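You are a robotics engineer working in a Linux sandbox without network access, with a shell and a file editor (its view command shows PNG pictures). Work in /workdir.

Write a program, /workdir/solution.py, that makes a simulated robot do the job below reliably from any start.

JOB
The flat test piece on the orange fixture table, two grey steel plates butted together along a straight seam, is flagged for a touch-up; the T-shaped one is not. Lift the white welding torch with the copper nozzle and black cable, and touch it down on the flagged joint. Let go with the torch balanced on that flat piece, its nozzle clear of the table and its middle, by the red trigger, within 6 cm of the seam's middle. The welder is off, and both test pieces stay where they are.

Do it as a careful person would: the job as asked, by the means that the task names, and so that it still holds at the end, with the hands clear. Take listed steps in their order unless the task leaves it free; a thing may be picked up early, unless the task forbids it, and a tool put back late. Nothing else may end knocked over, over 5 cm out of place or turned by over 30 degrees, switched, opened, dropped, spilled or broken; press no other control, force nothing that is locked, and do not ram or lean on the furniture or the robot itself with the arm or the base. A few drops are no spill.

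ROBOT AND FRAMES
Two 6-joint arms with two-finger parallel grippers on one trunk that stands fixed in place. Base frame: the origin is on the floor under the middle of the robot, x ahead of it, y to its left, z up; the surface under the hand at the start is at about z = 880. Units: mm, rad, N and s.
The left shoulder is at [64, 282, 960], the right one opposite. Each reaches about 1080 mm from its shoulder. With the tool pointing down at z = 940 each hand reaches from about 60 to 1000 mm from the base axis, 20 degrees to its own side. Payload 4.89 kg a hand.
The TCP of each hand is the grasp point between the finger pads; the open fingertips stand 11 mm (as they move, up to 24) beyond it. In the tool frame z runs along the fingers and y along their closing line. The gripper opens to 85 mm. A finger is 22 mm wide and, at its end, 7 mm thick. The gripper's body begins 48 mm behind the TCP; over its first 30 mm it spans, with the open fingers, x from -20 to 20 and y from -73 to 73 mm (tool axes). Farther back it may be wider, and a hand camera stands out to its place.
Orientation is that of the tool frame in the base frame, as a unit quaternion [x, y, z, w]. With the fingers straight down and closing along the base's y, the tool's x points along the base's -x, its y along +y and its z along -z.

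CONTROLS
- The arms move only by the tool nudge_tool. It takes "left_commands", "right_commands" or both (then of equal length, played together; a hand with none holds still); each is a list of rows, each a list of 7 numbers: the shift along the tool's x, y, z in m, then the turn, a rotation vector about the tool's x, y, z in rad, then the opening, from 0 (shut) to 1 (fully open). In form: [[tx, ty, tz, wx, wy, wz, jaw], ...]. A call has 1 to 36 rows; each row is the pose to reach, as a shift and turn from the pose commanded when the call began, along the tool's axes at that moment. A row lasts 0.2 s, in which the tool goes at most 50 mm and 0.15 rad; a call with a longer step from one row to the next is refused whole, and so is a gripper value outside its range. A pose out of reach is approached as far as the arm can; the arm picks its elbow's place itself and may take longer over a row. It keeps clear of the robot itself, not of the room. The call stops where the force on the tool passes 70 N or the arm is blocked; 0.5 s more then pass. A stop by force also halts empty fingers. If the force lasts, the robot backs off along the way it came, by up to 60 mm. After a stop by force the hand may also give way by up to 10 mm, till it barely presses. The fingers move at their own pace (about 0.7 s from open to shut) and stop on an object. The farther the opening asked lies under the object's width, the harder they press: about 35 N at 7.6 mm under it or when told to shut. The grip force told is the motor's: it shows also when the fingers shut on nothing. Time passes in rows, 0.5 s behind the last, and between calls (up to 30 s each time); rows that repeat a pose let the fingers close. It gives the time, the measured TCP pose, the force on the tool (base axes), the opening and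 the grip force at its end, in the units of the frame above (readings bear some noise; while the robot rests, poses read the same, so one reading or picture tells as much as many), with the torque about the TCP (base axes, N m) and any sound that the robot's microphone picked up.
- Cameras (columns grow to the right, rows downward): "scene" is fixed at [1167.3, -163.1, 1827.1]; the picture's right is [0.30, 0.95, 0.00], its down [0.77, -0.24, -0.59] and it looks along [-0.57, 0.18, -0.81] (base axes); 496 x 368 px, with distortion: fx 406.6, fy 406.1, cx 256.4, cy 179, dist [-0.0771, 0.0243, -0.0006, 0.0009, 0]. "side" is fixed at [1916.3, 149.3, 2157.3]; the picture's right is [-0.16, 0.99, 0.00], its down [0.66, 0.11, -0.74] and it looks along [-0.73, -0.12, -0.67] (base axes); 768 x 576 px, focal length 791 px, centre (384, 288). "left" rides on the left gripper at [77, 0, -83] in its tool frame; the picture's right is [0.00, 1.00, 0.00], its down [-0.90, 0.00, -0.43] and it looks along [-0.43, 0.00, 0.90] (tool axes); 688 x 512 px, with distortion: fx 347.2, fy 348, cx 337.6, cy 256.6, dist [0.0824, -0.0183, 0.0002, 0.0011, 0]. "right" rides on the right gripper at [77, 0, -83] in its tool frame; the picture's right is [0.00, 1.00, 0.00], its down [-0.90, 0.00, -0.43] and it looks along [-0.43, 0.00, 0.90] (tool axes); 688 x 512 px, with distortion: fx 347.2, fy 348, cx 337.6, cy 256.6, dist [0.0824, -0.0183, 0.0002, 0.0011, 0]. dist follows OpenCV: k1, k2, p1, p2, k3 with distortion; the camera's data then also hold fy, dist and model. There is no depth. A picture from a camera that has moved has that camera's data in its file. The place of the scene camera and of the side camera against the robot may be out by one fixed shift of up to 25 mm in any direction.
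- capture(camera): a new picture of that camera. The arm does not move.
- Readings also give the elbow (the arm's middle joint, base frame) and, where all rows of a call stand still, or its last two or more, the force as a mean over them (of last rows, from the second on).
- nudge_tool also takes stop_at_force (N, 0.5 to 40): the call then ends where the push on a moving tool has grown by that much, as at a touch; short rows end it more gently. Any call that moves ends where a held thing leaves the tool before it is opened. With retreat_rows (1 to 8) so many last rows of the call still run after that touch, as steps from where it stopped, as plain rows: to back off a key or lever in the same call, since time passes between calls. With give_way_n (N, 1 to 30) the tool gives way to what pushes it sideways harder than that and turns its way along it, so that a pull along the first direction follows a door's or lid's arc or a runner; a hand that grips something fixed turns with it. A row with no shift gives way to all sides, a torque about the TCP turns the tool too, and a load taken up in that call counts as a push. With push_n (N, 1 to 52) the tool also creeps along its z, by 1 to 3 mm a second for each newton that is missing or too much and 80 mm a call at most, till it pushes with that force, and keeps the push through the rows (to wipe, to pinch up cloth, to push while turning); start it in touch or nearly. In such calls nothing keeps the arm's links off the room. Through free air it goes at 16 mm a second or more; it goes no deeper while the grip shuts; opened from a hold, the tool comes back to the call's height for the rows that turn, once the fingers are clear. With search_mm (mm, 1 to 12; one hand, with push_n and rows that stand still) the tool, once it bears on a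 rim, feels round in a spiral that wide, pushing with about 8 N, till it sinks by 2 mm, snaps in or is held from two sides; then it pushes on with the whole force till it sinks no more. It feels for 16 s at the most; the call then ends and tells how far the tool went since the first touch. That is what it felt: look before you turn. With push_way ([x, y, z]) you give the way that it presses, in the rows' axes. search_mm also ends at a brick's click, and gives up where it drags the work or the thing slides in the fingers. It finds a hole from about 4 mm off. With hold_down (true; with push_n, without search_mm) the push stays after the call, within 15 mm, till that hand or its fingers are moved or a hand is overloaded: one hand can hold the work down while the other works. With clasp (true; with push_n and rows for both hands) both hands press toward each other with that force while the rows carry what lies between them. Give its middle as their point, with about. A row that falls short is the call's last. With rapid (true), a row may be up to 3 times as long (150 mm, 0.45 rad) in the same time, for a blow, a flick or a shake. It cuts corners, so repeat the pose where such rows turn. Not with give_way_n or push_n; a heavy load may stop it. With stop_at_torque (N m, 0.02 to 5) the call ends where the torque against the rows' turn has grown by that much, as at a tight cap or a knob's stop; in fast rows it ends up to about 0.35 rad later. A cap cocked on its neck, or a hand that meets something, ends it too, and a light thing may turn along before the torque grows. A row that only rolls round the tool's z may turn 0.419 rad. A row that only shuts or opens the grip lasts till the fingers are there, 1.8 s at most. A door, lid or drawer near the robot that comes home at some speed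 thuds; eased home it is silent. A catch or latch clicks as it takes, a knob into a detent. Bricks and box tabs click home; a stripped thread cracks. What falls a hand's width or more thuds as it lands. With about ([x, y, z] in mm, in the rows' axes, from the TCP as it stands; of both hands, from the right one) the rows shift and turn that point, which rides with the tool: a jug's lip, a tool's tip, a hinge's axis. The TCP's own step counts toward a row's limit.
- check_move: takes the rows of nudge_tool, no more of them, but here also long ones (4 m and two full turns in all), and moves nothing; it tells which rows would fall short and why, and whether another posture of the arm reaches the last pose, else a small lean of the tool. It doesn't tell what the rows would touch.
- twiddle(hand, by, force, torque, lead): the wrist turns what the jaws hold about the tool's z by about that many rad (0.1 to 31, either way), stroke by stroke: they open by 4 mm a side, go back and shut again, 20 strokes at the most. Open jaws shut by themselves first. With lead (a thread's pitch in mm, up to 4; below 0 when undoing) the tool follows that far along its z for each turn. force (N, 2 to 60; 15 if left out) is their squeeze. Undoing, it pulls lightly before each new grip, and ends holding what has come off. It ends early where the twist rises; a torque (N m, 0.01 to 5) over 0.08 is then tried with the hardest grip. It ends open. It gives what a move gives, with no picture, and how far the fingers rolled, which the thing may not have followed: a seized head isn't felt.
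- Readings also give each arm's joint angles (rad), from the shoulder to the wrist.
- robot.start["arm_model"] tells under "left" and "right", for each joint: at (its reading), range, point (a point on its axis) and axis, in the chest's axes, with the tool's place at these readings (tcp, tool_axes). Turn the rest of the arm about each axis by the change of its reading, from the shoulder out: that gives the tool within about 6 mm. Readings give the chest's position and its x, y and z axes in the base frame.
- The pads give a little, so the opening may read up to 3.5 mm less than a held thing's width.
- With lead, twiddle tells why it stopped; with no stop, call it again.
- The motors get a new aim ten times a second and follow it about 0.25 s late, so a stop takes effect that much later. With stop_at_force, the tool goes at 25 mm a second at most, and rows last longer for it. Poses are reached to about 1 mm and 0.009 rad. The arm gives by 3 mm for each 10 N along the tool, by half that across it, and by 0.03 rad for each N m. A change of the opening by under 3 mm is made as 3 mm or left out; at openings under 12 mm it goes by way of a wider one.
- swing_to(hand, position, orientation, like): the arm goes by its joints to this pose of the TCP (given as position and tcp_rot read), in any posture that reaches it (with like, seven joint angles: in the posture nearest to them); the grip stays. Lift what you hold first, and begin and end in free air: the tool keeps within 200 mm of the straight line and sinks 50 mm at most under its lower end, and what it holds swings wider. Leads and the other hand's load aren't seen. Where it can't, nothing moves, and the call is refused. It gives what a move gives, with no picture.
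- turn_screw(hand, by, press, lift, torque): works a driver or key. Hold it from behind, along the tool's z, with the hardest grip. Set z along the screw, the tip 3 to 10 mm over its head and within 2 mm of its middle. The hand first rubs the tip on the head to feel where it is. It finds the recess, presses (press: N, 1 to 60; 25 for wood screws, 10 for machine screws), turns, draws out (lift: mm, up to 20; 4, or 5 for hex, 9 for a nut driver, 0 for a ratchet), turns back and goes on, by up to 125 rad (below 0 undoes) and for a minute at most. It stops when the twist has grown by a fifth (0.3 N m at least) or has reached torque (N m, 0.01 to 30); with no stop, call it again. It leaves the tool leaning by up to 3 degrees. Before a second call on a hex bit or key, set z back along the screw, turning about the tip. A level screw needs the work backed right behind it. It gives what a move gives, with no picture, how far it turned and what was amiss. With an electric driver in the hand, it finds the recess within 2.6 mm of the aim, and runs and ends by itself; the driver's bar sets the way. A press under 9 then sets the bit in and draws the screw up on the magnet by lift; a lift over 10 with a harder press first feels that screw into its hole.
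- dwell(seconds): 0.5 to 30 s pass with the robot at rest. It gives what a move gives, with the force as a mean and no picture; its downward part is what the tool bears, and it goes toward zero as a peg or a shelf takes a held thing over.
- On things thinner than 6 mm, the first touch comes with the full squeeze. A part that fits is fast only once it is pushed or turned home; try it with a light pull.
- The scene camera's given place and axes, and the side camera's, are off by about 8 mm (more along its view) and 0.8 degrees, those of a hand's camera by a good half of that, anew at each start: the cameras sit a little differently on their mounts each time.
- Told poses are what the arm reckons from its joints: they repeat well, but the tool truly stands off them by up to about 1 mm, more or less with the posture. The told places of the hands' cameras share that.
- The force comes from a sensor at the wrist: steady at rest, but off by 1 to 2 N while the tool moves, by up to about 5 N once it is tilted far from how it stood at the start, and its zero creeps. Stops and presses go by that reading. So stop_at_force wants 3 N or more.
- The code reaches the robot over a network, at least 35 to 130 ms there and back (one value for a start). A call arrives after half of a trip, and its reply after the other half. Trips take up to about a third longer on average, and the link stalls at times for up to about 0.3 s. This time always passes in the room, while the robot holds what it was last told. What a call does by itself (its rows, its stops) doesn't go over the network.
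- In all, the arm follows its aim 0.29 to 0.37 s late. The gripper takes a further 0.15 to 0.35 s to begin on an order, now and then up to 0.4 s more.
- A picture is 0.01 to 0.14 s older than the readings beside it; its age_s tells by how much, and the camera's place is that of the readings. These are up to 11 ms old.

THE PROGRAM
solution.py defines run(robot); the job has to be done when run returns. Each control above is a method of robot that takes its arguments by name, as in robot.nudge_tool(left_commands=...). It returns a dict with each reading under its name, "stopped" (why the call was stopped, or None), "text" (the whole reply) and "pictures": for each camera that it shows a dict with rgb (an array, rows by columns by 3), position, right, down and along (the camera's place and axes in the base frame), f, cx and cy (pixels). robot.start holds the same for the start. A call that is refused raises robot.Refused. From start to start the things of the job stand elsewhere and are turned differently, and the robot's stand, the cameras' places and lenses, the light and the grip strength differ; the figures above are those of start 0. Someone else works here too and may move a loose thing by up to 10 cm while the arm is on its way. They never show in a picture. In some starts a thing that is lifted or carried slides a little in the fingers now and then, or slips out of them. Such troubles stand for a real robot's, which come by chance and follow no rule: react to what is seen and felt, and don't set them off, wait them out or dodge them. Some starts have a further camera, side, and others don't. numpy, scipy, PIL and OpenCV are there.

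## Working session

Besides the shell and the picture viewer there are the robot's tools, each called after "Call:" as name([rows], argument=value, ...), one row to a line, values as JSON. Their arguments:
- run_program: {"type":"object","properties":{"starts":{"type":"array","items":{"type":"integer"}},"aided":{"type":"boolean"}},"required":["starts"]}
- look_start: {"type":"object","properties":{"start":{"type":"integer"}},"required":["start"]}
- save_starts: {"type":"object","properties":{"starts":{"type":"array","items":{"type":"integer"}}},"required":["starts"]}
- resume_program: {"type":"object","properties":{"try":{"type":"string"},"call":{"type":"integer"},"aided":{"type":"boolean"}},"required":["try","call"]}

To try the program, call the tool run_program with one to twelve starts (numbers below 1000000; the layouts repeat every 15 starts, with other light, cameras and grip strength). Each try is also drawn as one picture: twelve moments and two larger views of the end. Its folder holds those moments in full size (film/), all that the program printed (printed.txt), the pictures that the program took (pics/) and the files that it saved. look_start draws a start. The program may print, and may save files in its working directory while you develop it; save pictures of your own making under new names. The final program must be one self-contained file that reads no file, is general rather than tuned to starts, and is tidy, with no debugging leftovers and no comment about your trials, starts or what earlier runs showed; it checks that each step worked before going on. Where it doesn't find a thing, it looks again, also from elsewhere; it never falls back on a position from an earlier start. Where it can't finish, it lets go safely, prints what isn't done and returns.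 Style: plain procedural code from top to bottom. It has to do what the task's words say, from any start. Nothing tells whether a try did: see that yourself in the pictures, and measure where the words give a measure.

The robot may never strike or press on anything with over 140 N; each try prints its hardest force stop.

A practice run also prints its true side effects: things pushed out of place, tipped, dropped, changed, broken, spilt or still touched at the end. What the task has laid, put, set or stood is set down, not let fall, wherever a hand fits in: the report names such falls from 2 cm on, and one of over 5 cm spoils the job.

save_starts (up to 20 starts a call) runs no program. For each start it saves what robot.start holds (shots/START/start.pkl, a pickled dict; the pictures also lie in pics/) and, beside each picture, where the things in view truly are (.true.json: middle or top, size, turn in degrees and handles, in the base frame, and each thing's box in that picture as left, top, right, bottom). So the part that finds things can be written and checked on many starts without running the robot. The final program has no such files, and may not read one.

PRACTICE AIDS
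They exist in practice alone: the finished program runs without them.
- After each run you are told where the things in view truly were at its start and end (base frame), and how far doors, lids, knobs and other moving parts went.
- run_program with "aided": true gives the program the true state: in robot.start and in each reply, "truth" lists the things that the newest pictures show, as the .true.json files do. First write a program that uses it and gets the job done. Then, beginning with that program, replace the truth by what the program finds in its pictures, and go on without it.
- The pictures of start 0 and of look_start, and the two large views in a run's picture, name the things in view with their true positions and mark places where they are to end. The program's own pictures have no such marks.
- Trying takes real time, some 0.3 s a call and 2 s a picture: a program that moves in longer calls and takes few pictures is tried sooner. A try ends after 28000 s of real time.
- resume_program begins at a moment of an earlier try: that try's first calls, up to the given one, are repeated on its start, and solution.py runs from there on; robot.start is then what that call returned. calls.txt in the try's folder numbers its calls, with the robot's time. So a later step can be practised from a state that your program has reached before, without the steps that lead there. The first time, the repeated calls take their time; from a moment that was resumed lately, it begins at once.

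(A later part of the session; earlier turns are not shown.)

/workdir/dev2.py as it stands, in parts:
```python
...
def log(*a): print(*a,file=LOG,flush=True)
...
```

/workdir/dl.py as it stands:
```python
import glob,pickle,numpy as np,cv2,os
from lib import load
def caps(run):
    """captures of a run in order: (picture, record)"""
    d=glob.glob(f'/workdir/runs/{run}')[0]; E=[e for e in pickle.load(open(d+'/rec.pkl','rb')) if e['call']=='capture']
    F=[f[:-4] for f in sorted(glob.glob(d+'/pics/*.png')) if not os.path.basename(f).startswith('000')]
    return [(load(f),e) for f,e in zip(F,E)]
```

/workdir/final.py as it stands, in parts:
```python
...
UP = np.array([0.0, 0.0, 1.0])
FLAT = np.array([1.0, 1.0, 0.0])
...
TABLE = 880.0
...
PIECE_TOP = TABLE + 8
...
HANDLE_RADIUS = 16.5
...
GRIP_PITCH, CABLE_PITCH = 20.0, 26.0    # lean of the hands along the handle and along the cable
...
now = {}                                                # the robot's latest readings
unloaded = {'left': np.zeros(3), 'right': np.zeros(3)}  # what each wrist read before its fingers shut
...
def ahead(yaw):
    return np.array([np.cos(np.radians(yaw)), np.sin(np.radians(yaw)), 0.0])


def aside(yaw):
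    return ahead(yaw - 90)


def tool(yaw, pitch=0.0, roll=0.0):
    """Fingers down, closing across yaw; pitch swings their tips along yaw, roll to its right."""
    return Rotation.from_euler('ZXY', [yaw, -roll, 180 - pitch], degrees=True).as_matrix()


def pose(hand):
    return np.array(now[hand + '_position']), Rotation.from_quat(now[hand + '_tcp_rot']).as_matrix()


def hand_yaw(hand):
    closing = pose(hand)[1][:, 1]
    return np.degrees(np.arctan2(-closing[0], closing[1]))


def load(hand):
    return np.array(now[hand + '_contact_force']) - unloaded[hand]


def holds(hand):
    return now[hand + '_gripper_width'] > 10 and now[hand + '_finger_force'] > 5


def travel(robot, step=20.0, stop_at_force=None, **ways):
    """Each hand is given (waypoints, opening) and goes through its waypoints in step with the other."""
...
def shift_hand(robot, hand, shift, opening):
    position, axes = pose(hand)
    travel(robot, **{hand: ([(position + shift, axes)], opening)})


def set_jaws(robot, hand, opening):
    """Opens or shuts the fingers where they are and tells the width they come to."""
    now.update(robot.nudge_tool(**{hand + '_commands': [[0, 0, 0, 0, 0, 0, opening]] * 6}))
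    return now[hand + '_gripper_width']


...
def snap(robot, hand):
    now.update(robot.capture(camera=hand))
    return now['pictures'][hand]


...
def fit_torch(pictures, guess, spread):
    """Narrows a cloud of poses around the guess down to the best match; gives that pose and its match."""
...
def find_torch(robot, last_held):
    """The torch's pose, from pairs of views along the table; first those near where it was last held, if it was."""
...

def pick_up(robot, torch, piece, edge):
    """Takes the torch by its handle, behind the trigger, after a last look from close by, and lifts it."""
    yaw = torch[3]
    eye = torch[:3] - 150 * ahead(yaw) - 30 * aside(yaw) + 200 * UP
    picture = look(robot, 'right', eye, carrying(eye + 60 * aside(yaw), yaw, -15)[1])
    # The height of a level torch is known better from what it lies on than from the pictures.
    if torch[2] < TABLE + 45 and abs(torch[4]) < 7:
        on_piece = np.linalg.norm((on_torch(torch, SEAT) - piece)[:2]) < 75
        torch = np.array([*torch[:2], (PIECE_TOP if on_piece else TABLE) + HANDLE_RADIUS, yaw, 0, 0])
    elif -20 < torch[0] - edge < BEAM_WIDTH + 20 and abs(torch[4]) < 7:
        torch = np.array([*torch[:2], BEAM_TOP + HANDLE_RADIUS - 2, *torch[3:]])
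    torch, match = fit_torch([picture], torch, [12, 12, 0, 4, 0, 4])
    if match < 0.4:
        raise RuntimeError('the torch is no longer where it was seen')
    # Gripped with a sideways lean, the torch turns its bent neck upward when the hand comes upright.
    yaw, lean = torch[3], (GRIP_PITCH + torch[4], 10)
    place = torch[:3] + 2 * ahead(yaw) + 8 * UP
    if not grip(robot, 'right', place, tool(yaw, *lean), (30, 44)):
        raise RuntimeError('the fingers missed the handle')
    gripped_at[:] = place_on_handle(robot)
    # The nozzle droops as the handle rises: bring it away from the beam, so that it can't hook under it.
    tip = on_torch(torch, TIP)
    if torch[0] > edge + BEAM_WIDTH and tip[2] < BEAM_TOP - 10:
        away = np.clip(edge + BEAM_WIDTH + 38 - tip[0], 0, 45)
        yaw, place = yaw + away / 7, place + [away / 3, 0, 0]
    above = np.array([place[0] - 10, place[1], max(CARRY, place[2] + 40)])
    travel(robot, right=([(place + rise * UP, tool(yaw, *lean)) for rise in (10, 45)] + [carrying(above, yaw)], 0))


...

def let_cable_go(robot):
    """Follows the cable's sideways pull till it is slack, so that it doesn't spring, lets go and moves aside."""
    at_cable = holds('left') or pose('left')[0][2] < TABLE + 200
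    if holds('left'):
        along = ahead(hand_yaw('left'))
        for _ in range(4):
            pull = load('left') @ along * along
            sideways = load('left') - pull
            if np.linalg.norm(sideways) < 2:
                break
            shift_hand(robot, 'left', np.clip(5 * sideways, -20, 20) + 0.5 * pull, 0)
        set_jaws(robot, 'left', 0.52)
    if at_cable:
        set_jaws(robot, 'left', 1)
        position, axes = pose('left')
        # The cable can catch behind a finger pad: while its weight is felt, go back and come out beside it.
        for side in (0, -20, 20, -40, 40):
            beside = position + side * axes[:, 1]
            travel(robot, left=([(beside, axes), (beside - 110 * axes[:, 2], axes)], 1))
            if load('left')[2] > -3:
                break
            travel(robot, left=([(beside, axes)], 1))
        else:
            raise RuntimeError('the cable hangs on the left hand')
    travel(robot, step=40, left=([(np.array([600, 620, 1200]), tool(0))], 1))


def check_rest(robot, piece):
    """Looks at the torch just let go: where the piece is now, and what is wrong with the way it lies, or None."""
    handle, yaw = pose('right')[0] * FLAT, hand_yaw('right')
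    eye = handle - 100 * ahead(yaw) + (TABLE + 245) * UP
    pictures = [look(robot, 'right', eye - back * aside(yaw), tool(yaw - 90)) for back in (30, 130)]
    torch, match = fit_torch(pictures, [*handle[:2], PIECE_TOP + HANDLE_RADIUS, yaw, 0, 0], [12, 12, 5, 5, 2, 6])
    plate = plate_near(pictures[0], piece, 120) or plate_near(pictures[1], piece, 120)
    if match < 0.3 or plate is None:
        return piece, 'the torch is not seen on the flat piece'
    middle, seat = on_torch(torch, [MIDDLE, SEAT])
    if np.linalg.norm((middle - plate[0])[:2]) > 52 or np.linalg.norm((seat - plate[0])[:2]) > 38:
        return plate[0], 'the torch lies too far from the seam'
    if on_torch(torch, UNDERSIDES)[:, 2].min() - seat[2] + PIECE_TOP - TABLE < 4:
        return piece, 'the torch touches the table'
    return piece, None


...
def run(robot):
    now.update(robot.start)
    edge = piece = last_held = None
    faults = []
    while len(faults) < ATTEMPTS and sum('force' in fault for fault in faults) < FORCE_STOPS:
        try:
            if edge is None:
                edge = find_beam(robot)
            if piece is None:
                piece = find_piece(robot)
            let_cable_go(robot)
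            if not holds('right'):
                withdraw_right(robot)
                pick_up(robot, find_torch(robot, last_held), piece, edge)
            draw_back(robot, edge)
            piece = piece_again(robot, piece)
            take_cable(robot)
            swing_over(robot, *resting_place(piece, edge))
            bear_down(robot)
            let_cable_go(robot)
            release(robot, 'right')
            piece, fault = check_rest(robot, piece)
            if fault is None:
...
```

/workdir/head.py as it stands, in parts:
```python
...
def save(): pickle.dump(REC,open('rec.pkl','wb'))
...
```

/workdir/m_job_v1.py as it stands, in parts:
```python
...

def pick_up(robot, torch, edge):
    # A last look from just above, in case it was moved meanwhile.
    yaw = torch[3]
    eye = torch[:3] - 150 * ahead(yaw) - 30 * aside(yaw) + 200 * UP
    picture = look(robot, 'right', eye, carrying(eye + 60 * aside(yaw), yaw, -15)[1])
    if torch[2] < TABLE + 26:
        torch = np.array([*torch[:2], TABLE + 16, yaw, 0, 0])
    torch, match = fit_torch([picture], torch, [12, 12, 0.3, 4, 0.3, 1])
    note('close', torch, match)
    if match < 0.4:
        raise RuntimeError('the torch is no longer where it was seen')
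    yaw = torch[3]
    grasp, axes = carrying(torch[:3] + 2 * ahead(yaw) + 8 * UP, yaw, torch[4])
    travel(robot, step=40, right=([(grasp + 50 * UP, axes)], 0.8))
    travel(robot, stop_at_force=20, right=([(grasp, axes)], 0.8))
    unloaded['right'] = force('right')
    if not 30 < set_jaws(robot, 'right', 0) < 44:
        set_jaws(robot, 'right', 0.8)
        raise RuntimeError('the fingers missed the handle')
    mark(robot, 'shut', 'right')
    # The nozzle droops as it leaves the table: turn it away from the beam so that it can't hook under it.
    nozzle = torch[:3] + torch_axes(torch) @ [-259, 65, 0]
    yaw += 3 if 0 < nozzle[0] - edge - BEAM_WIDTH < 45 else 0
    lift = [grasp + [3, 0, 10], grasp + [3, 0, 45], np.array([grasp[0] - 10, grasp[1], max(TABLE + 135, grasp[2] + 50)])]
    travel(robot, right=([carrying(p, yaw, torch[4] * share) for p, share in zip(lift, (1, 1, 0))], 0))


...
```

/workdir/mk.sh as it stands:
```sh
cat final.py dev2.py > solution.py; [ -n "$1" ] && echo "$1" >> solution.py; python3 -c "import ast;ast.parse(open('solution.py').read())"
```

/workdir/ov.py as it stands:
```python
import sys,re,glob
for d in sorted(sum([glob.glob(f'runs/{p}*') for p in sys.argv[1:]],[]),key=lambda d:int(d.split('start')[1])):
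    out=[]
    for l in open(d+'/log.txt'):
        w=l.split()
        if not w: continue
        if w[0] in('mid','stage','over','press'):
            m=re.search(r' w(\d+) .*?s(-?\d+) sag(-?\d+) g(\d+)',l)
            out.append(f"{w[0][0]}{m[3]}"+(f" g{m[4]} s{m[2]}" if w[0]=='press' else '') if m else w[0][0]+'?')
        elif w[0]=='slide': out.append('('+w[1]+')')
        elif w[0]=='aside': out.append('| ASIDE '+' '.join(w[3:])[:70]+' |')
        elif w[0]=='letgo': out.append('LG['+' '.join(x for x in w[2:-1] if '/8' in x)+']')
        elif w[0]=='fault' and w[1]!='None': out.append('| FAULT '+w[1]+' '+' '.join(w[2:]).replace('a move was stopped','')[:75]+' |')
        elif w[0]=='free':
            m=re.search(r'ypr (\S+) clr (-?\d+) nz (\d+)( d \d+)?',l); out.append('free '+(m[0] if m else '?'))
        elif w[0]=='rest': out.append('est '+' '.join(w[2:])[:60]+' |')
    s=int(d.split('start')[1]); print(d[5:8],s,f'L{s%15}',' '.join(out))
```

```bash
cd /workdir; python3 -c "
from PIL import Image
a=[Image.open(f'runs/048_start114/film/{n}.png').convert('RGB') for n in ('08_380s','09_446s')]
print(a[0].size)
W=Image.new('RGB',(1800,680))
for i,m in enumerate(a): W.paste(m.resize((900,680)),(900*i,0))
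W.save('pics/h.png')"
```

```text
(640, 400)
```

View /workdir/pics/h.png

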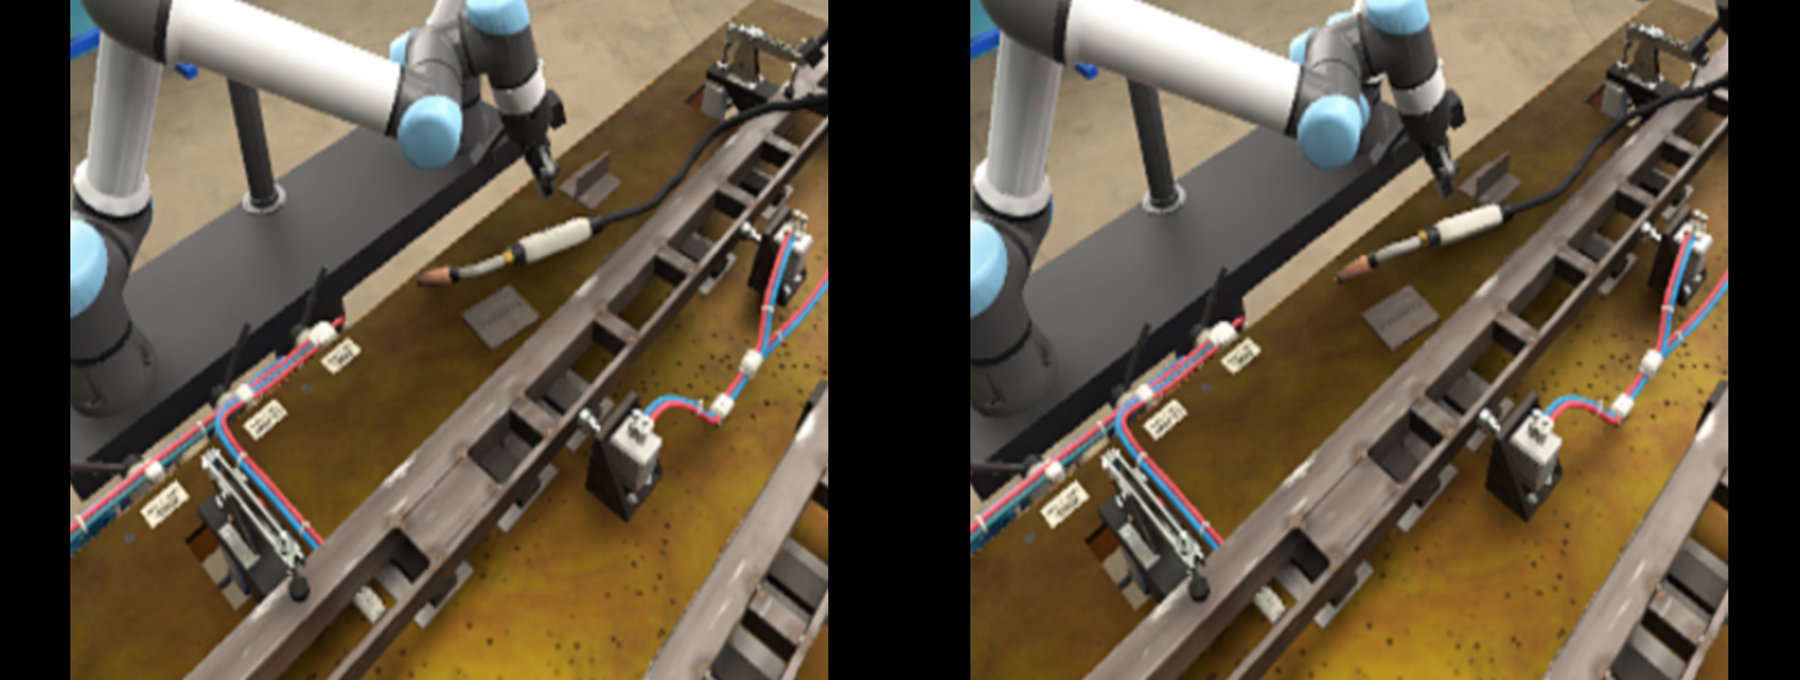

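```bash
cd /workdir; cat > x_rel.py <<'EOF'

def run(robot):
    now.update(robot.start)
    unloaded['left']=np.array([0.3,0.5,0.5])
    def p(t):
        print(t,np.round(pose('left')[0]),now['left_gripper_width'],now['left_contact_force'],'tool',np.round(load('left')@pose('left')[1],1),now['left_moment']); snap(robot,'left')
    p('start')
    position,axes=pose('left'); yaw=hand_yaw('left'); print(yaw)
    travel(robot,left=([(position+90*UP,axes)],1)); p('up')
    for roll in (20,40,60):
        s=np.sign(load('left')@aside(yaw)) if roll==20 else s
        travel(robot,left=([(position+90*UP,tool(yaw,CABLE_PITCH,s*roll))],1)); p(f'roll {s*roll}')
        if load('left')[2]>-2.5: break
EOF
cat final.py x_rel.py > solution.py; cat > sheet.py <<'EOF'
from PIL import Image;import glob,sys
fs=sorted(glob.glob(sys.argv[1]))
ims=[Image.open(f).convert('RGB').resize((430,320)) for f in fs]
W=Image.new('RGB',(430*min(4,len(ims)),320*((len(ims)+3)//4)))
for i,m in enumerate(ims): W.paste(m,(430*(i%4),320*(i//4)))
W.save('pics/rel.png')
EOF
```

```text
(no output)
```

Call:
resume_program(try="048_start114", call=172)

```text
start 114: the program ran to its end; ended at 310 s after 5 calls; force stops 0; side effects: torch was dropped, not set down; picture: runs/049_start114/film.png
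truly, at the start (base frame, mm): welding torch middle [819.0, -213.0, 896.0], turned -50.0 degrees; butt joint test piece middle [517.0, 48.0, 884.0], turned 79.0 degrees; steel beam workpiece middle [672.0, 215.0, 925.0], turned -90.0 degrees; toggle clamp arm middle [580.0, -435.0, 1013.0], turned to -0.1 degrees (shut -3.0, open 78.0); clamp piston rod middle [490.0, -435.0, 968.0], slid to -0.1 (shut -4.0, open 50.0); side pusher pad middle [757.0, -35.0, 930.0], slid to 1.0 (shut -22.0, open 3.0); T-joint test piece middle [445.0, 390.0, 902.0], turned -90.0 degrees; side pusher pad middle [757.0, 425.0, 930.0], slid to 1.0 (shut -22.0, open 3.0); welding torch nozzle middle [784.0, -353.0, 896.0], turned -50.0 degrees; clamp valve lever middle [259.0, -306.0, 848.0], turned to 50.0 degrees (shut -50.0, open 50.0); side pusher valve lever middle [259.0, -151.0, 848.0], turned to 50.0 degrees (shut -50.0, open 50.0); welding torch trigger middle [830.0, -175.0, 896.0], slid to -0.0 (shut 0.0, open 4.0); clamp piston rod middle [840.0, -435.0, 968.0], slid to -0.1 (shut -4.0, open 50.0); side pusher pad middle [757.0, -515.0, 930.0], slid to 1.0 (shut -22.0, open 3.0)
truly, at the end (base frame, mm): welding torch middle [448.0, 155.0, 896.0], turned -55.0 degrees; butt joint test piece middle [517.0, 48.0, 884.0], turned 79.0 degrees; welding torch trigger middle [462.0, 192.0, 897.0], slid to -0.0 (shut 0.0, open 4.0); steel beam workpiece middle [672.0, 215.0, 925.0], turned -90.0 degrees; welding torch nozzle middle [400.0, 19.0, 892.0], turned -54.0 degrees; T-joint test piece middle [445.0, 390.0, 902.0], turned -90.0 degrees; toggle clamp arm middle [931.0, 795.0, 1013.0], turned to -0.1 degrees (shut -3.0, open 78.0); side pusher pad middle [757.0, 425.0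, 930.0], slid to 1.0 (shut -22.0, open 3.0); side pusher pad middle [1107.0, 425.0, 930.0], slid to 1.0 (shut -22.0, open 3.0); side pusher pad middle [757.0, -35.0, 930.0], slid to 1.0 (shut -22.0, open 3.0); torch cable middle [1095.0, 362.0, 870.0]; side pusher pad middle [757.0, 870.0, 930.0], slid to 1.0 (shut -22.0, open 3.0); toggle clamp arm middle [581.0, 795.0, 1013.0], turned to -0.1 degrees (shut -3.0, open 78.0); side pusher pad middle [1107.0, 870.0, 930.0], slid to 1.0 (shut -22.0, open 3.0); steel beam workpiece middle [1022.0, 215.0, 925.0], turned -90.0 degrees; side pusher valve lever middle [259.0, -151.0, 848.0], turned to 50.0 degrees (shut -50.0, open 50.0)
truly, parts that move: toggle clamp arm turns from -3 (shut) to 78 (open) degrees: -0.1 at the start, -0.1 to -0.1 on the way, -0.1 at the end; clamp piston rod slides from -4 (shut) to 50 (open) mm: -0.1 at the start, -0.1 to -0.1 on the way, -0.1 at the end; side pusher pad slides from -22 (shut) to 3 (open) mm: 1 at the start, 0.9 to 1 on the way, 1 at the end; clamp valve lever turns from -50 (shut) to 50 (open) degrees: 50 at the start, 50 to 50 on the way, 50 at the end; side pusher valve lever turns from -50 (shut) to 50 (open) degrees: 50 at the start, 50 to 50 on the way, 50 at the end; welding torch trigger slides from 0 (shut) to 4 (open) mm: -0 at the start, -0 to -0 on the way, -0 at the end; toggle clamp arm turns from -3 (shut) to 78 (open) degrees: -0.1 at the start, -0.1 to -0.1 on the way, -0.1 at the end; toggle clamp arm turns from -3 (shut) to 78 (open) degrees: -0.1 at the start, -0.1 to -0.1 on the way, -0.1 at the end
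start [ 899.  569. 1022.] 85.2 [-1.6, -3.9, -0.7] tool [ 4.3 -2.2 -0.9] [0.02, 0.05, -0.12]
38.79198279925407
up [ 897.  572. 1106.] 84.8 [-6.3, -7.1, -11.6] tool [14.4 -1.8  6.1] [0.19, 0.47, -0.39]
roll 20.0 [ 900.  573. 1121.] 85.2 [0.6, 1.4, 0.7] tool [-0.9  0.4  0. ] [-0.18, 0.1, -0.05]
```

```bash
cd /workdir; python3 sheet.py 'runs/049_start114/pics/*left.png'
```

```text
(no output)
```

View /workdir/pics/rel.png

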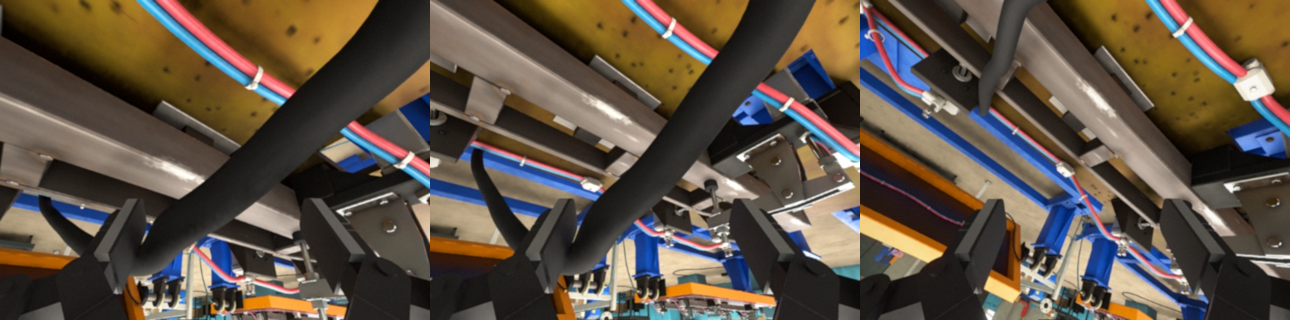

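```bash
cd /workdir; python3 - <<'EOF'
s=open('final.py').read()
def between(a,b,new):
    global s
    i=s.index(a); j=s.index(b,i) if b else len(s)
    s=s[:i]+new+s[j:]
between("def let_cable_go(robot):","def check_rest(",'''def let_cable_go(robot):
    """Follows the cable's sideways pull till it is slack, so that it doesn't spring, lets go and moves aside."""
    yaw = hand_yaw('left')
    at_cable = holds('left') or pose('left')[0][2] < TABLE + 200 or load('left')[2] < -3
    if holds('left'):
        for _ in range(4):
            pull = load('left') @ ahead(yaw) * ahead(yaw)
            sideways = load('left') - pull
            if np.linalg.norm(sideways) < 2:
                break
            shift_hand(robot, 'left', np.clip(5 * sideways, -20, 20) + 0.5 * pull, 0)
        set_jaws(robot, 'left', 0.52)
    if at_cable:
        set_jaws(robot, 'left', 1)
        above = pose('left')[0] * FLAT + (TABLE + 230) * UP
        # The cable can catch behind a finger pad: tip the hand to shed it, till its weight is no longer felt.
        for roll in (25, 50, -40):
            travel(robot, left=([(above, tool(yaw, CABLE_PITCH, lean)) for lean in (roll, 20)], 1))
            if load('left')[2] > -3:
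                break
        else:
            raise RuntimeError('the cable hangs on the left hand')
    travel(robot, step=40, left=([(np.array([600, 620, 1200]), tool(0))], 1))


''')
open('final.py','w').write(s)
EOF
cat trest.py; python3 - <<'EOF'
import glob,re
rows=[]
for d in sorted(glob.glob('runs/0[34]*/log.txt')):
    L=open(d).read().split('\n')
    for a,b in zip(L,L[1:]):
        if a.startswith('free') and b.startswith('rest'):
            m=re.search(r'ypr (\S+) clr (-?\d+) nz (\d+)',a)
            if m: rows.append((int(m[3]),d[5:-8],m[1],b[5:75]))
for r in sorted(rows)[:45]: print(*r)
print(len(rows))
EOF
```

```text
import sys,json,time
from dl import *
for f in ('m_top','m_move','m_see','m_torch'): exec(open(f+'.py').read().replace('fit > 0.5','fit > 0.25').replace('np.ptp(face)))','np.ptp(face), fit[i, j]))'))
def rests():
    for run in sorted(glob.glob('runs/02[3467]_*'))+sorted(glob.glob('runs/029*'))+sorted(glob.glob('runs/0[3-9]*')):
        C=caps(run[5:])
        for i,(c,e) in enumerate(C):
            if e.get('tag')=='free_' and i+2<len(C): yield run[5:],[C[i+1][0],C[i+2][0]],C[i+1][1]
        if '026' in run: yield run[5:],[C[-2][0],C[-1][0]],dict(T={'butt joint test piece':dict(centre=[447,124,884])},torch=None)
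if __name__=='__main__':
  ims=[]
  for run,P,e in rests():
    pc=e['T'].get('butt joint test piece',{}).get('centre',[0,0,0]); ims.append(P[0]['rgb'][:400,::,::-1])
    print(run,*[' '.join(f'({m[0]-pc[0]:.0f},{m[1]-pc[1]:.0f}) {ft:.2f}' for m,y,fl,ft in plates_in(p) if np.linalg.norm(m-pc)<200)+' |' for p in P])
  cv2.imwrite('/tmp/a.png',np.vstack([np.hstack(ims[i:i+2]) for i in (2,4)]))
895 038_start109 58.8,3.3,0.0 449,24,900,59,1,-1 0.64 clr 9,8,15 None
895 044_start50 80.8,3.3,0.0 574,247,898,81,1,-6 0.71 clr 2,7,15 the torch touches the table
895 047_start124 58.8,3.3,0.0 451,26,902,59,1,-7 0.64 clr 4,8,13 None
896 033_start49 56.8,3.0,-0.0 450,10,899,57,1,-6 0.65 397,-48,888
898 034_start67 83.7,2.1,-1.2 583,344,908,83,-1,-13 0.65 clr 5,10,9 None
898 044_start112 83.7,1.8,-2.9 588,331,891,83,-0,-8 0.68 clr 5,10,11 None
898 047_start50 80.8,2.1,-1.1 577,246,897,81,-0,-7 0.71 clr 6,10,11 None
899 033_start46 80.2,1.4,-2.3 527,271,904,80,-0,-7 0.67 502,198,888
899 033_start51 85.5,1.7,-0.6 582,317,909,86,1,1 0.69 586,240,888
899 033_start52 83.6,2.0,0.0 586,339,892,83,0,-1 0.69 566,276,888
899 033_start53 63.3,2.0,-0.0 514,72,899,64,1,-0 0.64 469,7,888
899 033_start55 78.6,2.0,-0.0 561,346,907,79,-0,-5 0.69 534,276,888
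899 034_start64 59.2,2.0,0.0 455,37,907,59,0,-6 0.60 clr 8,9,13 None
899 034_start67 84.1,1.8,0.0 584,347,906,84,0,-0 0.63 clr 14,11,12 None
899 034_start67 84.1,2.0,0.0 584,348,907,83,-0,-5 0.64 clr 11,11,11 None
899 038_start106 80.1,1.5,-1.7 522,270,905,80,0,-6 0.68 clr 8,9,12 None
899 038_start110 80.2,2.0,0.0 575,232,894,80,-1,-5 0.71 clr 11,11,10 None
899 038_start111 87.8,1.8,-1.1 601,300,893,87,-1,-5 0.68 clr 11,11,10 None
899 042_start110 80.4,1.7,-0.6 575,237,894,80,-0,-4 0.70 clr 10,11,10 None
899 044_start53 63.2,1.8,-0.0 514,73,899,64,-0,-3 0.64 clr 10,11,11 None
899 048_start112 83.7,1.7,-1.7 588,350,891,84,0,-5 0.68 clr 6,9,13 None
899 048_start50 80.8,1.5,-1.7 578,250,896,81,-0,-6 0.71 clr 8,11,11 None
900 033_start50 80.3,1.4,-0.6 576,241,896,81,-0,-6 0.71 554,173,888
900 033_start57 65.1,1.5,0.0 569,99,904,66,0,3 0.64 523,25,888
900 034_start62 77.8,1.3,-1.1 577,127,903,78,-1,-5 0.67 clr 12,12,10 None
900 034_start73 70.7,1.3,-1.2 535,257,898,71,1,-0 0.70 clr 13,10,13 None
900 034_start73 70.7,1.5,-0.0 535,256,898,71,1,1 0.70 clr 14,11,13 None
900 038_start108 70.9,1.5,-0.0 539,14,903,71,-0,-5 0.66 clr 11,11,11 None
900 044_start114 80.7,0.2,-7.5 532,130,916,81,-0,-14 0.65 clr -1,8,10 the torch touches the table
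900 044_start115 78.4,1.4,-0.6 557,363,913,78,0,-5 0.65 clr 7,10,12 None
900 044_start126 87.0,1.2,-1.7 592,309,899,87,-1,-6 0.70 clr 10,12,9 None
900 044_start50 80.3,1.3,-1.1 576,243,896,80,-0,-5 0.70 clr 8,11,11 None
900 047_start50 80.2,0.3,-6.9 577,249,896,80,-2,-15 0.70 clr 3,11,7 the torch touches the table
900 048_start126 87.1,1.0,-2.9 592,317,899,87,-1,-7 0.70 clr 9,12,9 None
901 044_start121 80.1,0.9,-1.7 525,267,891,80,-1,-5 0.69 clr 10,12,9 None
901 048_start114 81.2,-0.0,-5.8 533,128,915,82,-0,-11 0.64 clr 2,9,10 the torch touches the table
901 048_start114 81.3,0.1,-5.2 533,127,915,82,-0,-8 0.65 clr 4,9,11 None
901 048_start121 80.1,0.1,-5.2 524,280,892,80,-2,-15 0.70 clr 5,12,5 None
902 033_start54 81.4,-0.1,-4.6 535,130,899,82,-1,-9 0.68 515,54,888
902 034_start62 77.4,0.1,-4.0 576,124,902,77,-2,-9 0.67 clr 11,13,6 None
902 034_start62 77.8,0.3,-2.3 576,127,902,78,-1,-2 0.66 clr 16,13,9 None
902 038_start107 78.9,1.0,0.0 569,131,903,79,-1,-4 0.67 clr 14,13,8 None
902 044_start114 81.9,-0.1,-4.6 535,133,911,82,-2,-10 0.67 clr 7,12,7 None
903 033_start56 65.0,0.5,0.0 512,177,893,65,-1,-4 0.67 469,113,888
903 042_start102 65.7,0.5,0.0 568,108,903,66,-2,-4 0.66 clr 14,14,7 None
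55
```

```bash
cd /workdir; python3 - <<'EOF'
s=open('final.py').read()
def rep(a,b):
    global s
    assert s.count(a)==1,(s.count(a),a)
    s=s.replace(a,b)
i=s.index("    # The height of a level torch is known better"); j=s.index("    torch, match = fit_torch([picture], torch, [12, 12, 0, 4, 0, 4])")
s=s[:i]+s[j:]
rep("def pick_up(robot, torch, piece, edge):","def pick_up(robot, torch, edge):")
rep("    edge = piece = last_held = None\n","    edge = piece = last_held = height_error = None\n")
rep("""                pick_up(robot, find_torch(robot, last_held), piece, edge)
""","""                torch = find_torch(robot, last_held)
                if height_error is None:
                    # At first the torch lies on the table, which tells how far the camera's heights are out.
                    height_error = np.clip(torch[2] - TABLE - HANDLE_RADIUS, -20, 20)
                torch[2] -= height_error
                pick_up(robot, torch, edge)
""")
rep("+ PIECE_TOP - TABLE < 4:","< TABLE - PIECE_TOP:")
open('final.py','w').write(s)
EOF
awk 'length>120' final.py; grep -n "TABLE - PIECE_TOP" final.py; sh mk.sh "FORCE[0]=1"; grep -h -e '^torch' runs/04[478]*/log.txt | awk '{print $2}' | awk -F, '$1>840 && $2<-60 {printf "%s,%s ", $3,$5}'
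```

```text
548:    if on_torch(torch, UNDERSIDES)[:, 2].min() - seat[2] < TABLE - PIECE_TOP:
886,-1 888,1 882,-1 896,-1 905,-1 906,-1 883,-0 901,2 892,-2 888,-2 895,-0 898,2 897,2 897,2 887,0 882,-1 901,2 888,-1 891,1 882,-1 906,-0 906,1 883,-1 892,-2 888,-1 891,1 
```

Call:
run_program(starts=[114,124,131,132,133], aided=true)

```text
start 114: the program ran to its end; ended at 212 s after 111 calls; force stops 0; side effects: none; picture: runs/050_start114/film.png
truly, at the start (base frame, mm): welding torch middle [819.0, -213.0, 896.0], turned -50.0 degrees; butt joint test piece middle [517.0, 48.0, 884.0], turned 79.0 degrees; steel beam workpiece middle [672.0, 215.0, 925.0], turned -90.0 degrees; toggle clamp arm middle [580.0, -435.0, 1013.0], turned to -0.1 degrees (shut -3.0, open 78.0); clamp piston rod middle [490.0, -435.0, 968.0], slid to -0.1 (shut -4.0, open 50.0); side pusher pad middle [757.0, -35.0, 930.0], slid to 1.0 (shut -22.0, open 3.0); T-joint test piece middle [445.0, 390.0, 902.0], turned -90.0 degrees; side pusher pad middle [757.0, 425.0, 930.0], slid to 1.0 (shut -22.0, open 3.0); welding torch nozzle middle [784.0, -353.0, 896.0], turned -50.0 degrees; clamp valve lever middle [259.0, -306.0, 848.0], turned to 50.0 degrees (shut -50.0, open 50.0); side pusher valve lever middle [259.0, -151.0, 848.0], turned to 50.0 degrees (shut -50.0, open 50.0); welding torch trigger middle [830.0, -175.0, 896.0], slid to -0.0 (shut 0.0, open 4.0); clamp piston rod middle [840.0, -435.0, 968.0], slid to -0.1 (shut -4.0, open 50.0); side pusher pad middle [757.0, -515.0, 930.0], slid to 1.0 (shut -22.0, open 3.0)
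truly, at the end (base frame, mm): welding torch middle [494.0, 43.0, 903.0], turned -48.0 degrees; butt joint test piece middle [517.0, 48.0, 884.0], turned 79.0 degrees; welding torch trigger middle [504.0, 81.0, 903.0], slid to -0.0 (shut 0.0, open 4.0); welding torch nozzle middle [462.0, -98.0, 902.0], turned -48.0 degrees; toggle clamp arm middle [581.0, 795.0, 1013.0], turned to -0.1 degrees (shut -3.0, open 78.0); clamp piston rod middle [490.0, 795.0, 968.0], slid to -0.1 (shut -4.0, open 50.0); steel beam workpiece middle [672.0, 215.0, 925.0], turned -90.0 degrees; side pusher valve lever middle [259.0, -151.0, 848.0], turned to 50.0 degrees (shut -50.0, open 50.0); side pusher pad middle [757.0, 425.0, 930.0], slid to 1.0 (shut -22.0, open 3.0); side pusher pad middle [757.0, -35.0, 930.0], slid to 1.0 (shut -22.0, open 3.0); side pusher pad middle [757.0, 870.0, 930.0], slid to 1.0 (shut -22.0, open 3.0); T-joint test piece middle [445.0, 390.0, 902.0], turned -90.0 degrees
truly, parts that move: toggle clamp arm turns from -3 (shut) to 78 (open) degrees: -0.1 at the start, -0.1 to -0.1 on the way, -0.1 at the end; clamp piston rod slides from -4 (shut) to 50 (open) mm: -0.1 at the start, -0.1 to -0.1 on the way, -0.1 at the end; side pusher pad slides from -22 (shut) to 3 (open) mm: 1 at the start, 0.9 to 1 on the way, 1 at the end; clamp valve lever turns from -50 (shut) to 50 (open) degrees: 50 at the start, 50 to 50 on the way, 50 at the end; side pusher valve lever turns from -50 (shut) to 50 (open) degrees: 50 at the start, 50 to 50 on the way, 50 at the end; welding torch trigger slides from 0 (shut) to 4 (open) mm: -0 at the start, -0 to -0 on the way, -0 at the end; toggle clamp arm turns from -3 (shut) to 78 (open) degrees: -0.1 at the start, -0.1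 to -0.1 on the way, -0.1 at the end; toggle clamp arm turns from -3 (shut) to 78 (open) degrees: -0.1 at the start, -0.1 to -0.1 on the way, -0.1 at the end

start 124: the program ran to its end; ended at 229 s after 118 calls; force stops 0; side effects: none; picture: runs/050_start124/film.png
truly, at the start (base frame, mm): welding torch middle [819.0, -263.0, 896.0], turned -50.0 degrees; butt joint test piece middle [398.0, -45.0, 884.0], turned -132.0 degrees; toggle clamp arm middle [580.0, -485.0, 1013.0], turned to -0.1 degrees (shut -3.0, open 78.0); steel beam workpiece middle [672.0, 165.0, 925.0], turned -90.0 degrees; clamp piston rod middle [490.0, -485.0, 968.0], slid to -0.1 (shut -4.0, open 50.0); T-joint test piece middle [445.0, 340.0, 902.0], turned -90.0 degrees; welding torch nozzle middle [784.0, -403.0, 896.0], turned -50.0 degrees; side pusher pad middle [757.0, -85.0, 930.0], slid to 1.0 (shut -22.0, open 3.0); welding torch trigger middle [830.0, -225.0, 896.0], slid to -0.0 (shut 0.0, open 4.0); clamp piston rod middle [840.0, -485.0, 968.0], slid to -0.1 (shut -4.0, open 50.0); side pusher pad middle [757.0, -565.0, 930.0], slid to 1.0 (shut -22.0, open 3.0); side pusher pad middle [757.0, 375.0, 930.0], slid to 1.0 (shut -22.0, open 3.0); clamp valve lever middle [259.0, -356.0, 848.0], turned to 50.0 degrees (shut -50.0, open 50.0); side pusher valve lever middle [259.0, -201.0, 848.0], turned to 50.0 degrees (shut -50.0, open 50.0); toggle clamp arm middle [930.0, -485.0, 1013.0], turned to -0.1 degrees (shut -3.0, open 78.0); end pusher valve lever middle [259.0, -549.0, 848.0], turned to -50.0 degrees (shut -50.0, open 50.0)
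truly, at the end (base frame, mm): welding torch middle [391.0, -34.0, 906.0], turned -66.0 degrees; butt joint test piece middle [398.0, -45.0, 884.0], turned -132.0 degrees; toggle clamp arm middle [581.0, 745.0, 1013.0], turned to -0.1 degrees (shut -3.0, open 78.0); welding torch nozzle middle [319.0, -158.0, 910.0], turned -66.0 degrees; welding torch trigger middle [412.0, 0.0, 905.0], slid to -0.0 (shut 0.0, open 4.0); clamp piston rod middle [490.0, 745.0, 968.0], slid to -0.1 (shut -4.0, open 50.0); side pusher valve lever middle [259.0, -201.0, 848.0], turned to 50.0 degrees (shut -50.0, open 50.0); side pusher pad middle [757.0, 820.0, 930.0], slid to 1.0 (shut -22.0, open 3.0); side pusher pad middle [757.0, 375.0, 930.0], slid to 1.0 (shut -22.0, open 3.0); clamp valve lever middle [259.0, -356.0, 848.0], turned to 50.0 degrees (shut -50.0, open 50.0); steel beam workpiece middle [672.0, 165.0, 925.0], turned -90.0 degrees; T-joint test piece middle [445.0, 340.0, 902.0], turned -90.0 degrees
truly, parts that move: toggle clamp arm turns from -3 (shut) to 78 (open) degrees: -0.1 at the start, -0.1 to -0.1 on the way, -0.1 at the end; clamp piston rod slides from -4 (shut) to 50 (open) mm: -0.1 at the start, -0.1 to -0.1 on the way, -0.1 at the end; side pusher pad slides from -22 (shut) to 3 (open) mm: 1 at the start, 0.9 to 1 on the way, 1 at the end; welding torch trigger slides from 0 (shut) to 4 (open) mm: -0 at the start, -0 to -0 on the way, -0 at the end; clamp valve lever turns from -50 (shut) to 50 (open) degrees: 50 at the start, 50 to 50 on the way, 50 at the end; side pusher valve lever turns from -50 (shut) to 50 (open) degrees: 50 at the start, 50 to 50 on the way, 50 at the end; toggle clamp arm turns from -3 (shut) to 78 (open) degrees: -0.1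 at the start, -0.1 to -0.1 on the way, -0.1 at the end; end pusher valve lever turns from -50 (shut) to 50 (open) degrees: -50 at the start, -50 to -50 on the way, -50 at the end

start 131: the program ran to its end; ended at 276 s after 149 calls; force stops 0; side effects: none; picture: runs/050_start131/film.png
truly, at the start (base frame, mm): welding torch middle [869.0, -264.0, 896.0], turned -50.0 degrees; butt joint test piece middle [472.0, 115.0, 884.0], turned 58.0 degrees; clamp piston rod middle [540.0, -485.0, 968.0], slid to -0.1 (shut -4.0, open 50.0); toggle clamp arm middle [630.0, -485.0, 1013.0], turned to -0.1 degrees (shut -3.0, open 78.0); steel beam workpiece middle [722.0, 165.0, 925.0], turned -90.0 degrees; T-joint test piece middle [495.0, 340.0, 902.0], turned -90.0 degrees; side pusher valve lever middle [309.0, -201.0, 848.0], turned to 50.0 degrees (shut -50.0, open 50.0); clamp valve lever middle [309.0, -356.0, 848.0], turned to 50.0 degrees (shut -50.0, open 50.0); side pusher pad middle [807.0, -85.0, 930.0], slid to 1.0 (shut -22.0, open 3.0); side pusher pad middle [807.0, 375.0, 930.0], slid to 1.0 (shut -22.0, open 3.0); welding torch nozzle middle [834.0, -403.0, 896.0], turned -50.0 degrees; welding torch trigger middle [880.0, -225.0, 896.0], slid to -0.0 (shut 0.0, open 4.0)
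truly, at the end (base frame, mm): welding torch middle [449.0, 113.0, 903.0], turned -66.0 degrees; butt joint test piece middle [472.0, 115.0, 884.0], turned 58.0 degrees; welding torch trigger middle [470.0, 147.0, 903.0], slid to -0.0 (shut 0.0, open 4.0); toggle clamp arm middle [631.0, 745.0, 1013.0], turned to -0.1 degrees (shut -3.0, open 78.0); welding torch nozzle middle [376.0, -11.0, 902.0], turned -66.0 degrees; clamp piston rod middle [540.0, 745.0, 968.0], slid to -0.1 (shut -4.0, open 50.0); T-joint test piece middle [495.0, 340.0, 902.0], turned -90.0 degrees; steel beam workpiece middle [722.0, 165.0, 925.0], turned -90.0 degrees; clamp piston rod middle [890.0, 745.0, 968.0], slid to -0.1 (shut -4.0, open 50.0); side pusher pad middle [807.0, 820.0, 930.0], slid to 1.0 (shut -22.0, open 3.0); side pusher valve lever middle [309.0, -201.0, 848.0], turned to 50.0 degrees (shut -50.0, open 50.0); side pusher pad middle [807.0, 375.0, 930.0], slid to 1.0 (shut -22.0, open 3.0); toggle clamp arm middle [981.0, 745.0, 1013.0], turned to -0.1 degrees (shut -3.0, open 78.0)
truly, parts that move: clamp piston rod slides from -4 (shut) to 50 (open) mm: -0.1 at the start, -0.1 to -0.1 on the way, -0.1 at the end; toggle clamp arm turns from -3 (shut) to 78 (open) degrees: -0.1 at the start, -0.1 to -0.1 on the way, -0.1 at the end; side pusher valve lever turns from -50 (shut) to 50 (open) degrees: 50 at the start, 50 to 50 on the way, 50 at the end; clamp valve lever turns from -50 (shut) to 50 (open) degrees: 50 at the start, 50 to 50 on the way, 50 at the end; side pusher pad slides from -22 (shut) to 3 (open) mm: 1 at the start, 0.8 to 1 on the way, 1 at the end; welding torch trigger slides from 0 (shut) to 4 (open) mm: -0 at the start, -0 to -0 on the way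, -0 at the end; toggle clamp arm turns from -3 (shut) to 78 (open) degrees: -0.1 at the start, -0.1 to -0.1 on the way, -0.1 at the end; toggle clamp arm turns from -3 (shut) to 78 (open) degrees: -0.1 at the start, -0.1 to -0.1 on the way, -0.1 at the end

start 132: the program ran to its end; ended at 228 s after 118 calls; force stops 0; side effects: none; picture: runs/050_start132/film.png
truly, at the start (base frame, mm): welding torch middle [919.0, -214.0, 896.0], turned -50.0 degrees; butt joint test piece middle [526.0, 29.0, 884.0], turned -143.0 degrees; clamp piston rod middle [590.0, -435.0, 968.0], slid to -0.1 (shut -4.0, open 50.0); toggle clamp arm middle [680.0, -435.0, 1013.0], turned to -0.1 degrees (shut -3.0, open 78.0); clamp valve lever middle [359.0, -306.0, 848.0], turned to 50.0 degrees (shut -50.0, open 50.0); side pusher valve lever middle [359.0, -151.0, 848.0], turned to 50.0 degrees (shut -50.0, open 50.0); end pusher valve lever middle [359.0, -499.0, 848.0], turned to -50.0 degrees (shut -50.0, open 50.0); steel beam workpiece middle [772.0, 215.0, 925.0], turned -90.0 degrees; T-joint test piece middle [545.0, 390.0, 902.0], turned -90.0 degrees; welding torch nozzle middle [884.0, -353.0, 896.0], turned -50.0 degrees; clamp piston rod middle [940.0, -435.0, 968.0], slid to -0.1 (shut -4.0, open 50.0)
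truly, at the end (base frame, mm): welding torch middle [509.0, 34.0, 904.0], turned -64.0 degrees; butt joint test piece middle [526.0, 29.0, 884.0], turned -143.0 degrees; welding torch trigger middle [528.0, 68.0, 904.0], slid to -0.0 (shut 0.0, open 4.0); welding torch nozzle middle [441.0, -94.0, 903.0], turned -64.0 degrees; toggle clamp arm middle [681.0, 795.0, 1013.0], turned to -0.1 degrees (shut -3.0, open 78.0); clamp piston rod middle [590.0, 795.0, 968.0], slid to -0.1 (shut -4.0, open 50.0); side pusher valve lever middle [359.0, -151.0, 848.0], turned to 50.0 degrees (shut -50.0, open 50.0); T-joint test piece middle [545.0, 390.0, 902.0], turned -90.0 degrees; steel beam workpiece middle [772.0, 215.0, 925.0], turned -90.0 degrees; side pusher pad middle [857.0, 425.0, 930.0], slid to 1.0 (shut -22.0, open 3.0); clamp valve lever middle [359.0, -306.0, 848.0], turned to 50.0 degrees (shut -50.0, open 50.0)
truly, parts that move: clamp piston rod slides from -4 (shut) to 50 (open) mm: -0.1 at the start, -0.1 to -0.1 on the way, -0.1 at the end; toggle clamp arm turns from -3 (shut) to 78 (open) degrees: -0.1 at the start, -0.1 to -0.1 on the way, -0.1 at the end; clamp valve lever turns from -50 (shut) to 50 (open) degrees: 50 at the start, 50 to 50 on the way, 50 at the end; side pusher valve lever turns from -50 (shut) to 50 (open) degrees: 50 at the start, 50 to 50 on the way, 50 at the end; end pusher valve lever turns from -50 (shut) to 50 (open) degrees: -50 at the start, -50 to -50 on the way, -50 at the end; toggle clamp arm turns from -3 (shut) to 78 (open) degrees: -0.1 at the start, -0.1 to -0.1 on the way, -0.1 at the end; toggle clamp arm turns from -3 (shut) to 78 (open) degrees: -0.1 at the start, -0.1 to -0.1 on the way, -0.1 at the end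; welding torch trigger slides from 0 (shut) to 4 (open) mm: -0 at the start, -0 to -0 on the way, -0 at the end

start 133: the program ran to its end; ended at 211 s after 115 calls; force stops 0; side effects: none; picture: runs/050_start133/film.png
truly, at the start (base frame, mm): welding torch middle [869.0, -164.0, 896.0], turned -50.0 degrees; butt joint test piece middle [503.0, 180.0, 884.0], turned -20.0 degrees; clamp piston rod middle [540.0, -385.0, 968.0], slid to -0.1 (shut -4.0, open 50.0); toggle clamp arm middle [631.0, -385.0, 1013.0], turned to -0.1 degrees (shut -3.0, open 78.0); steel beam workpiece middle [722.0, 265.0, 925.0], turned -90.0 degrees; T-joint test piece middle [495.0, 440.0, 902.0], turned -90.0 degrees; clamp valve lever middle [309.0, -256.0, 848.0], turned to 50.0 degrees (shut -50.0, open 50.0); side pusher valve lever middle [309.0, -101.0, 848.0], turned to 50.0 degrees (shut -50.0, open 50.0); welding torch nozzle middle [834.0, -303.0, 896.0], turned -50.0 degrees; side pusher pad middle [807.0, 15.0, 930.0], slid to 1.0 (shut -22.0, open 3.0); side pusher pad middle [807.0, 475.0, 930.0], slid to 1.0 (shut -22.0, open 3.0); welding torch trigger middle [880.0, -125.0, 896.0], slid to -0.0 (shut 0.0, open 4.0); end pusher valve lever middle [309.0, -449.0, 848.0], turned to -50.0 degrees (shut -50.0, open 50.0); side pusher pad middle [807.0, -465.0, 930.0], slid to 1.0 (shut -22.0, open 3.0); clamp piston rod middle [890.0, -385.0, 968.0], slid to -0.1 (shut -4.0, open 50.0)
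truly, at the end (base frame, mm): welding torch middle [482.0, 180.0, 903.0], turned -60.0 degrees; butt joint test piece middle [503.0, 180.0, 884.0], turned -21.0 degrees; welding torch trigger middle [499.0, 216.0, 904.0], slid to -0.0 (shut 0.0, open 4.0); welding torch nozzle middle [424.0, 48.0, 901.0], turned -60.0 degrees; toggle clamp arm middle [631.0, 845.0, 1013.0], turned to -0.1 degrees (shut -3.0, open 78.0); clamp piston rod middle [540.0, 845.0, 968.0], slid to -0.1 (shut -4.0, open 50.0); steel beam workpiece middle [722.0, 265.0, 925.0], turned -90.0 degrees; T-joint test piece middle [495.0, 440.0, 902.0], turned -90.0 degrees; side pusher pad middle [807.0, 475.0, 930.0], slid to 1.0 (shut -22.0, open 3.0); side pusher valve lever middle [309.0, -101.0, 848.0], turned to 50.0 degrees (shut -50.0, open 50.0)
truly, parts that move: clamp piston rod slides from -4 (shut) to 50 (open) mm: -0.1 at the start, -0.1 to -0.1 on the way, -0.1 at the end; toggle clamp arm turns from -3 (shut) to 78 (open) degrees: -0.1 at the start, -0.1 to -0.1 on the way, -0.1 at the end; clamp valve lever turns from -50 (shut) to 50 (open) degrees: 50 at the start, 50 to 50 on the way, 50 at the end; side pusher valve lever turns from -50 (shut) to 50 (open) degrees: 50 at the start, 50 to 50 on the way, 50 at the end; side pusher pad slides from -22 (shut) to 3 (open) mm: 1 at the start, 0.9 to 1 on the way, 1 at the end; welding torch trigger slides from 0 (shut) to 4 (open) mm: -0 at the start, -0 to -0 on the way, -0 at the end; end pusher valve lever turns from -50 (shut) to 50 (open) degrees: -50 at the start, -50 to -50 on the way, -50 at the end; toggle clamp arm turns from -3 (shut) to 78 (open) degrees: -0.1 at the start, -0.1 to -0.1 on the way, -0.1 at the end
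```

```bash
cd /workdir; python3 ov.py 050 | sed 's/(right hand): the held thing left the too/LEFT/g'
```

```text
050 114 L9 m15 (0.8,2.0) s14 o16 (1.8,3.2) p12 g33 s2 LG[994/85/-0.3 1110/85/0.1] free ypr 81.8,0.2,-2.9 clr 11 nz 902 d 26 est 0.66 clr 9,12,7 None | s16 o18 (1.4,5.0) p17 g32 s5 LG[1013/85/1.4 1107/85/-0.4] free ypr 81.8,0.1,-3.4 clr 11 nz 902 d 26 est 0.66 clr 7,12,7 None |
050 124 L4 m14 (2.3,2.5) s14 o16 (5.7,4.4) p14 g28 s4 LG[1009/85/-1.4 1110/85/-1.3] free ypr 58.5,3.3,0.0 clr 4 nz 895 d 24 est 0.64 clr 6,9,13 None | s3 o3 (1.4,2.8) p1 g27 s5 LG[996/85/-1.4 1110/85/-2.0] free ypr 64.4,-1.7,0.6 clr 21 nz 910 d 20 est 0.65 clr 32,22,2 None |
050 131 L11 m28 (-0.7,16.2) p28 g29 s4 | ASIDE T 724,35,966 ypr 31.9,-1.2,0.6 clr 82 nz 971 | | FAULT draw_back the torch slid in the fingers 726,36,1042 599,620,1200 | m17 (2.3,6.2) s29 o33 (-0.8,21.3) p34 g34 s0 LG[988/85/-0.2 1110/85/-0.1] free ypr 64.0,1.0,-1.7 clr 10 nz 901 d 25 est 0.64 clr 6,10,11 None | | FAULT pick_up  in row 7 LEFTl 509,185,1009 600,620,1 | s4 o6 (-1.1,3.2) p7 g34 s5 LG[1003/85/-0.7 1108/85/-0.2] free ypr 63.9,0.2,-3.4 clr 11 nz 902 d 26 est 0.64 clr 7,11,8 None |
050 132 L12 m13 (1.4,2.5) s13 o14 (2.9,2.7) p14 g22 s-2 LG[1010/85/0.8 1114/85/1.8] free ypr 65.1,0.5,0.0 clr 13 nz 903 d 26 est 0.64 clr 13,13,8 None | s15 o16 (1.3,3.4) p15 g22 s-1 LG[1013/85/0.5 1111/85/1.3] free ypr 66.5,0.1,-2.3 clr 12 nz 903 d 22 est 0.65 clr 11,14,6 None |
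050 133 L13 m15 (2.1,3.3) s? o17 (4.2,5.4) p13 g26 s2 LG[1008/85/-1.0 1111/85/-0.3] free ypr 70.0,1.5,0.0 clr 9 nz 900 d 26 est 0.69 clr 12,11,13 None | s15 o16 (2.6,4.9) p15 g26 s3 LG[1007/85/0.3 1107/85/-0.5] free ypr 70.6,0.5,-2.9 clr 10 nz 901 d 24 est 0.69 clr 9,12,9 None |
```

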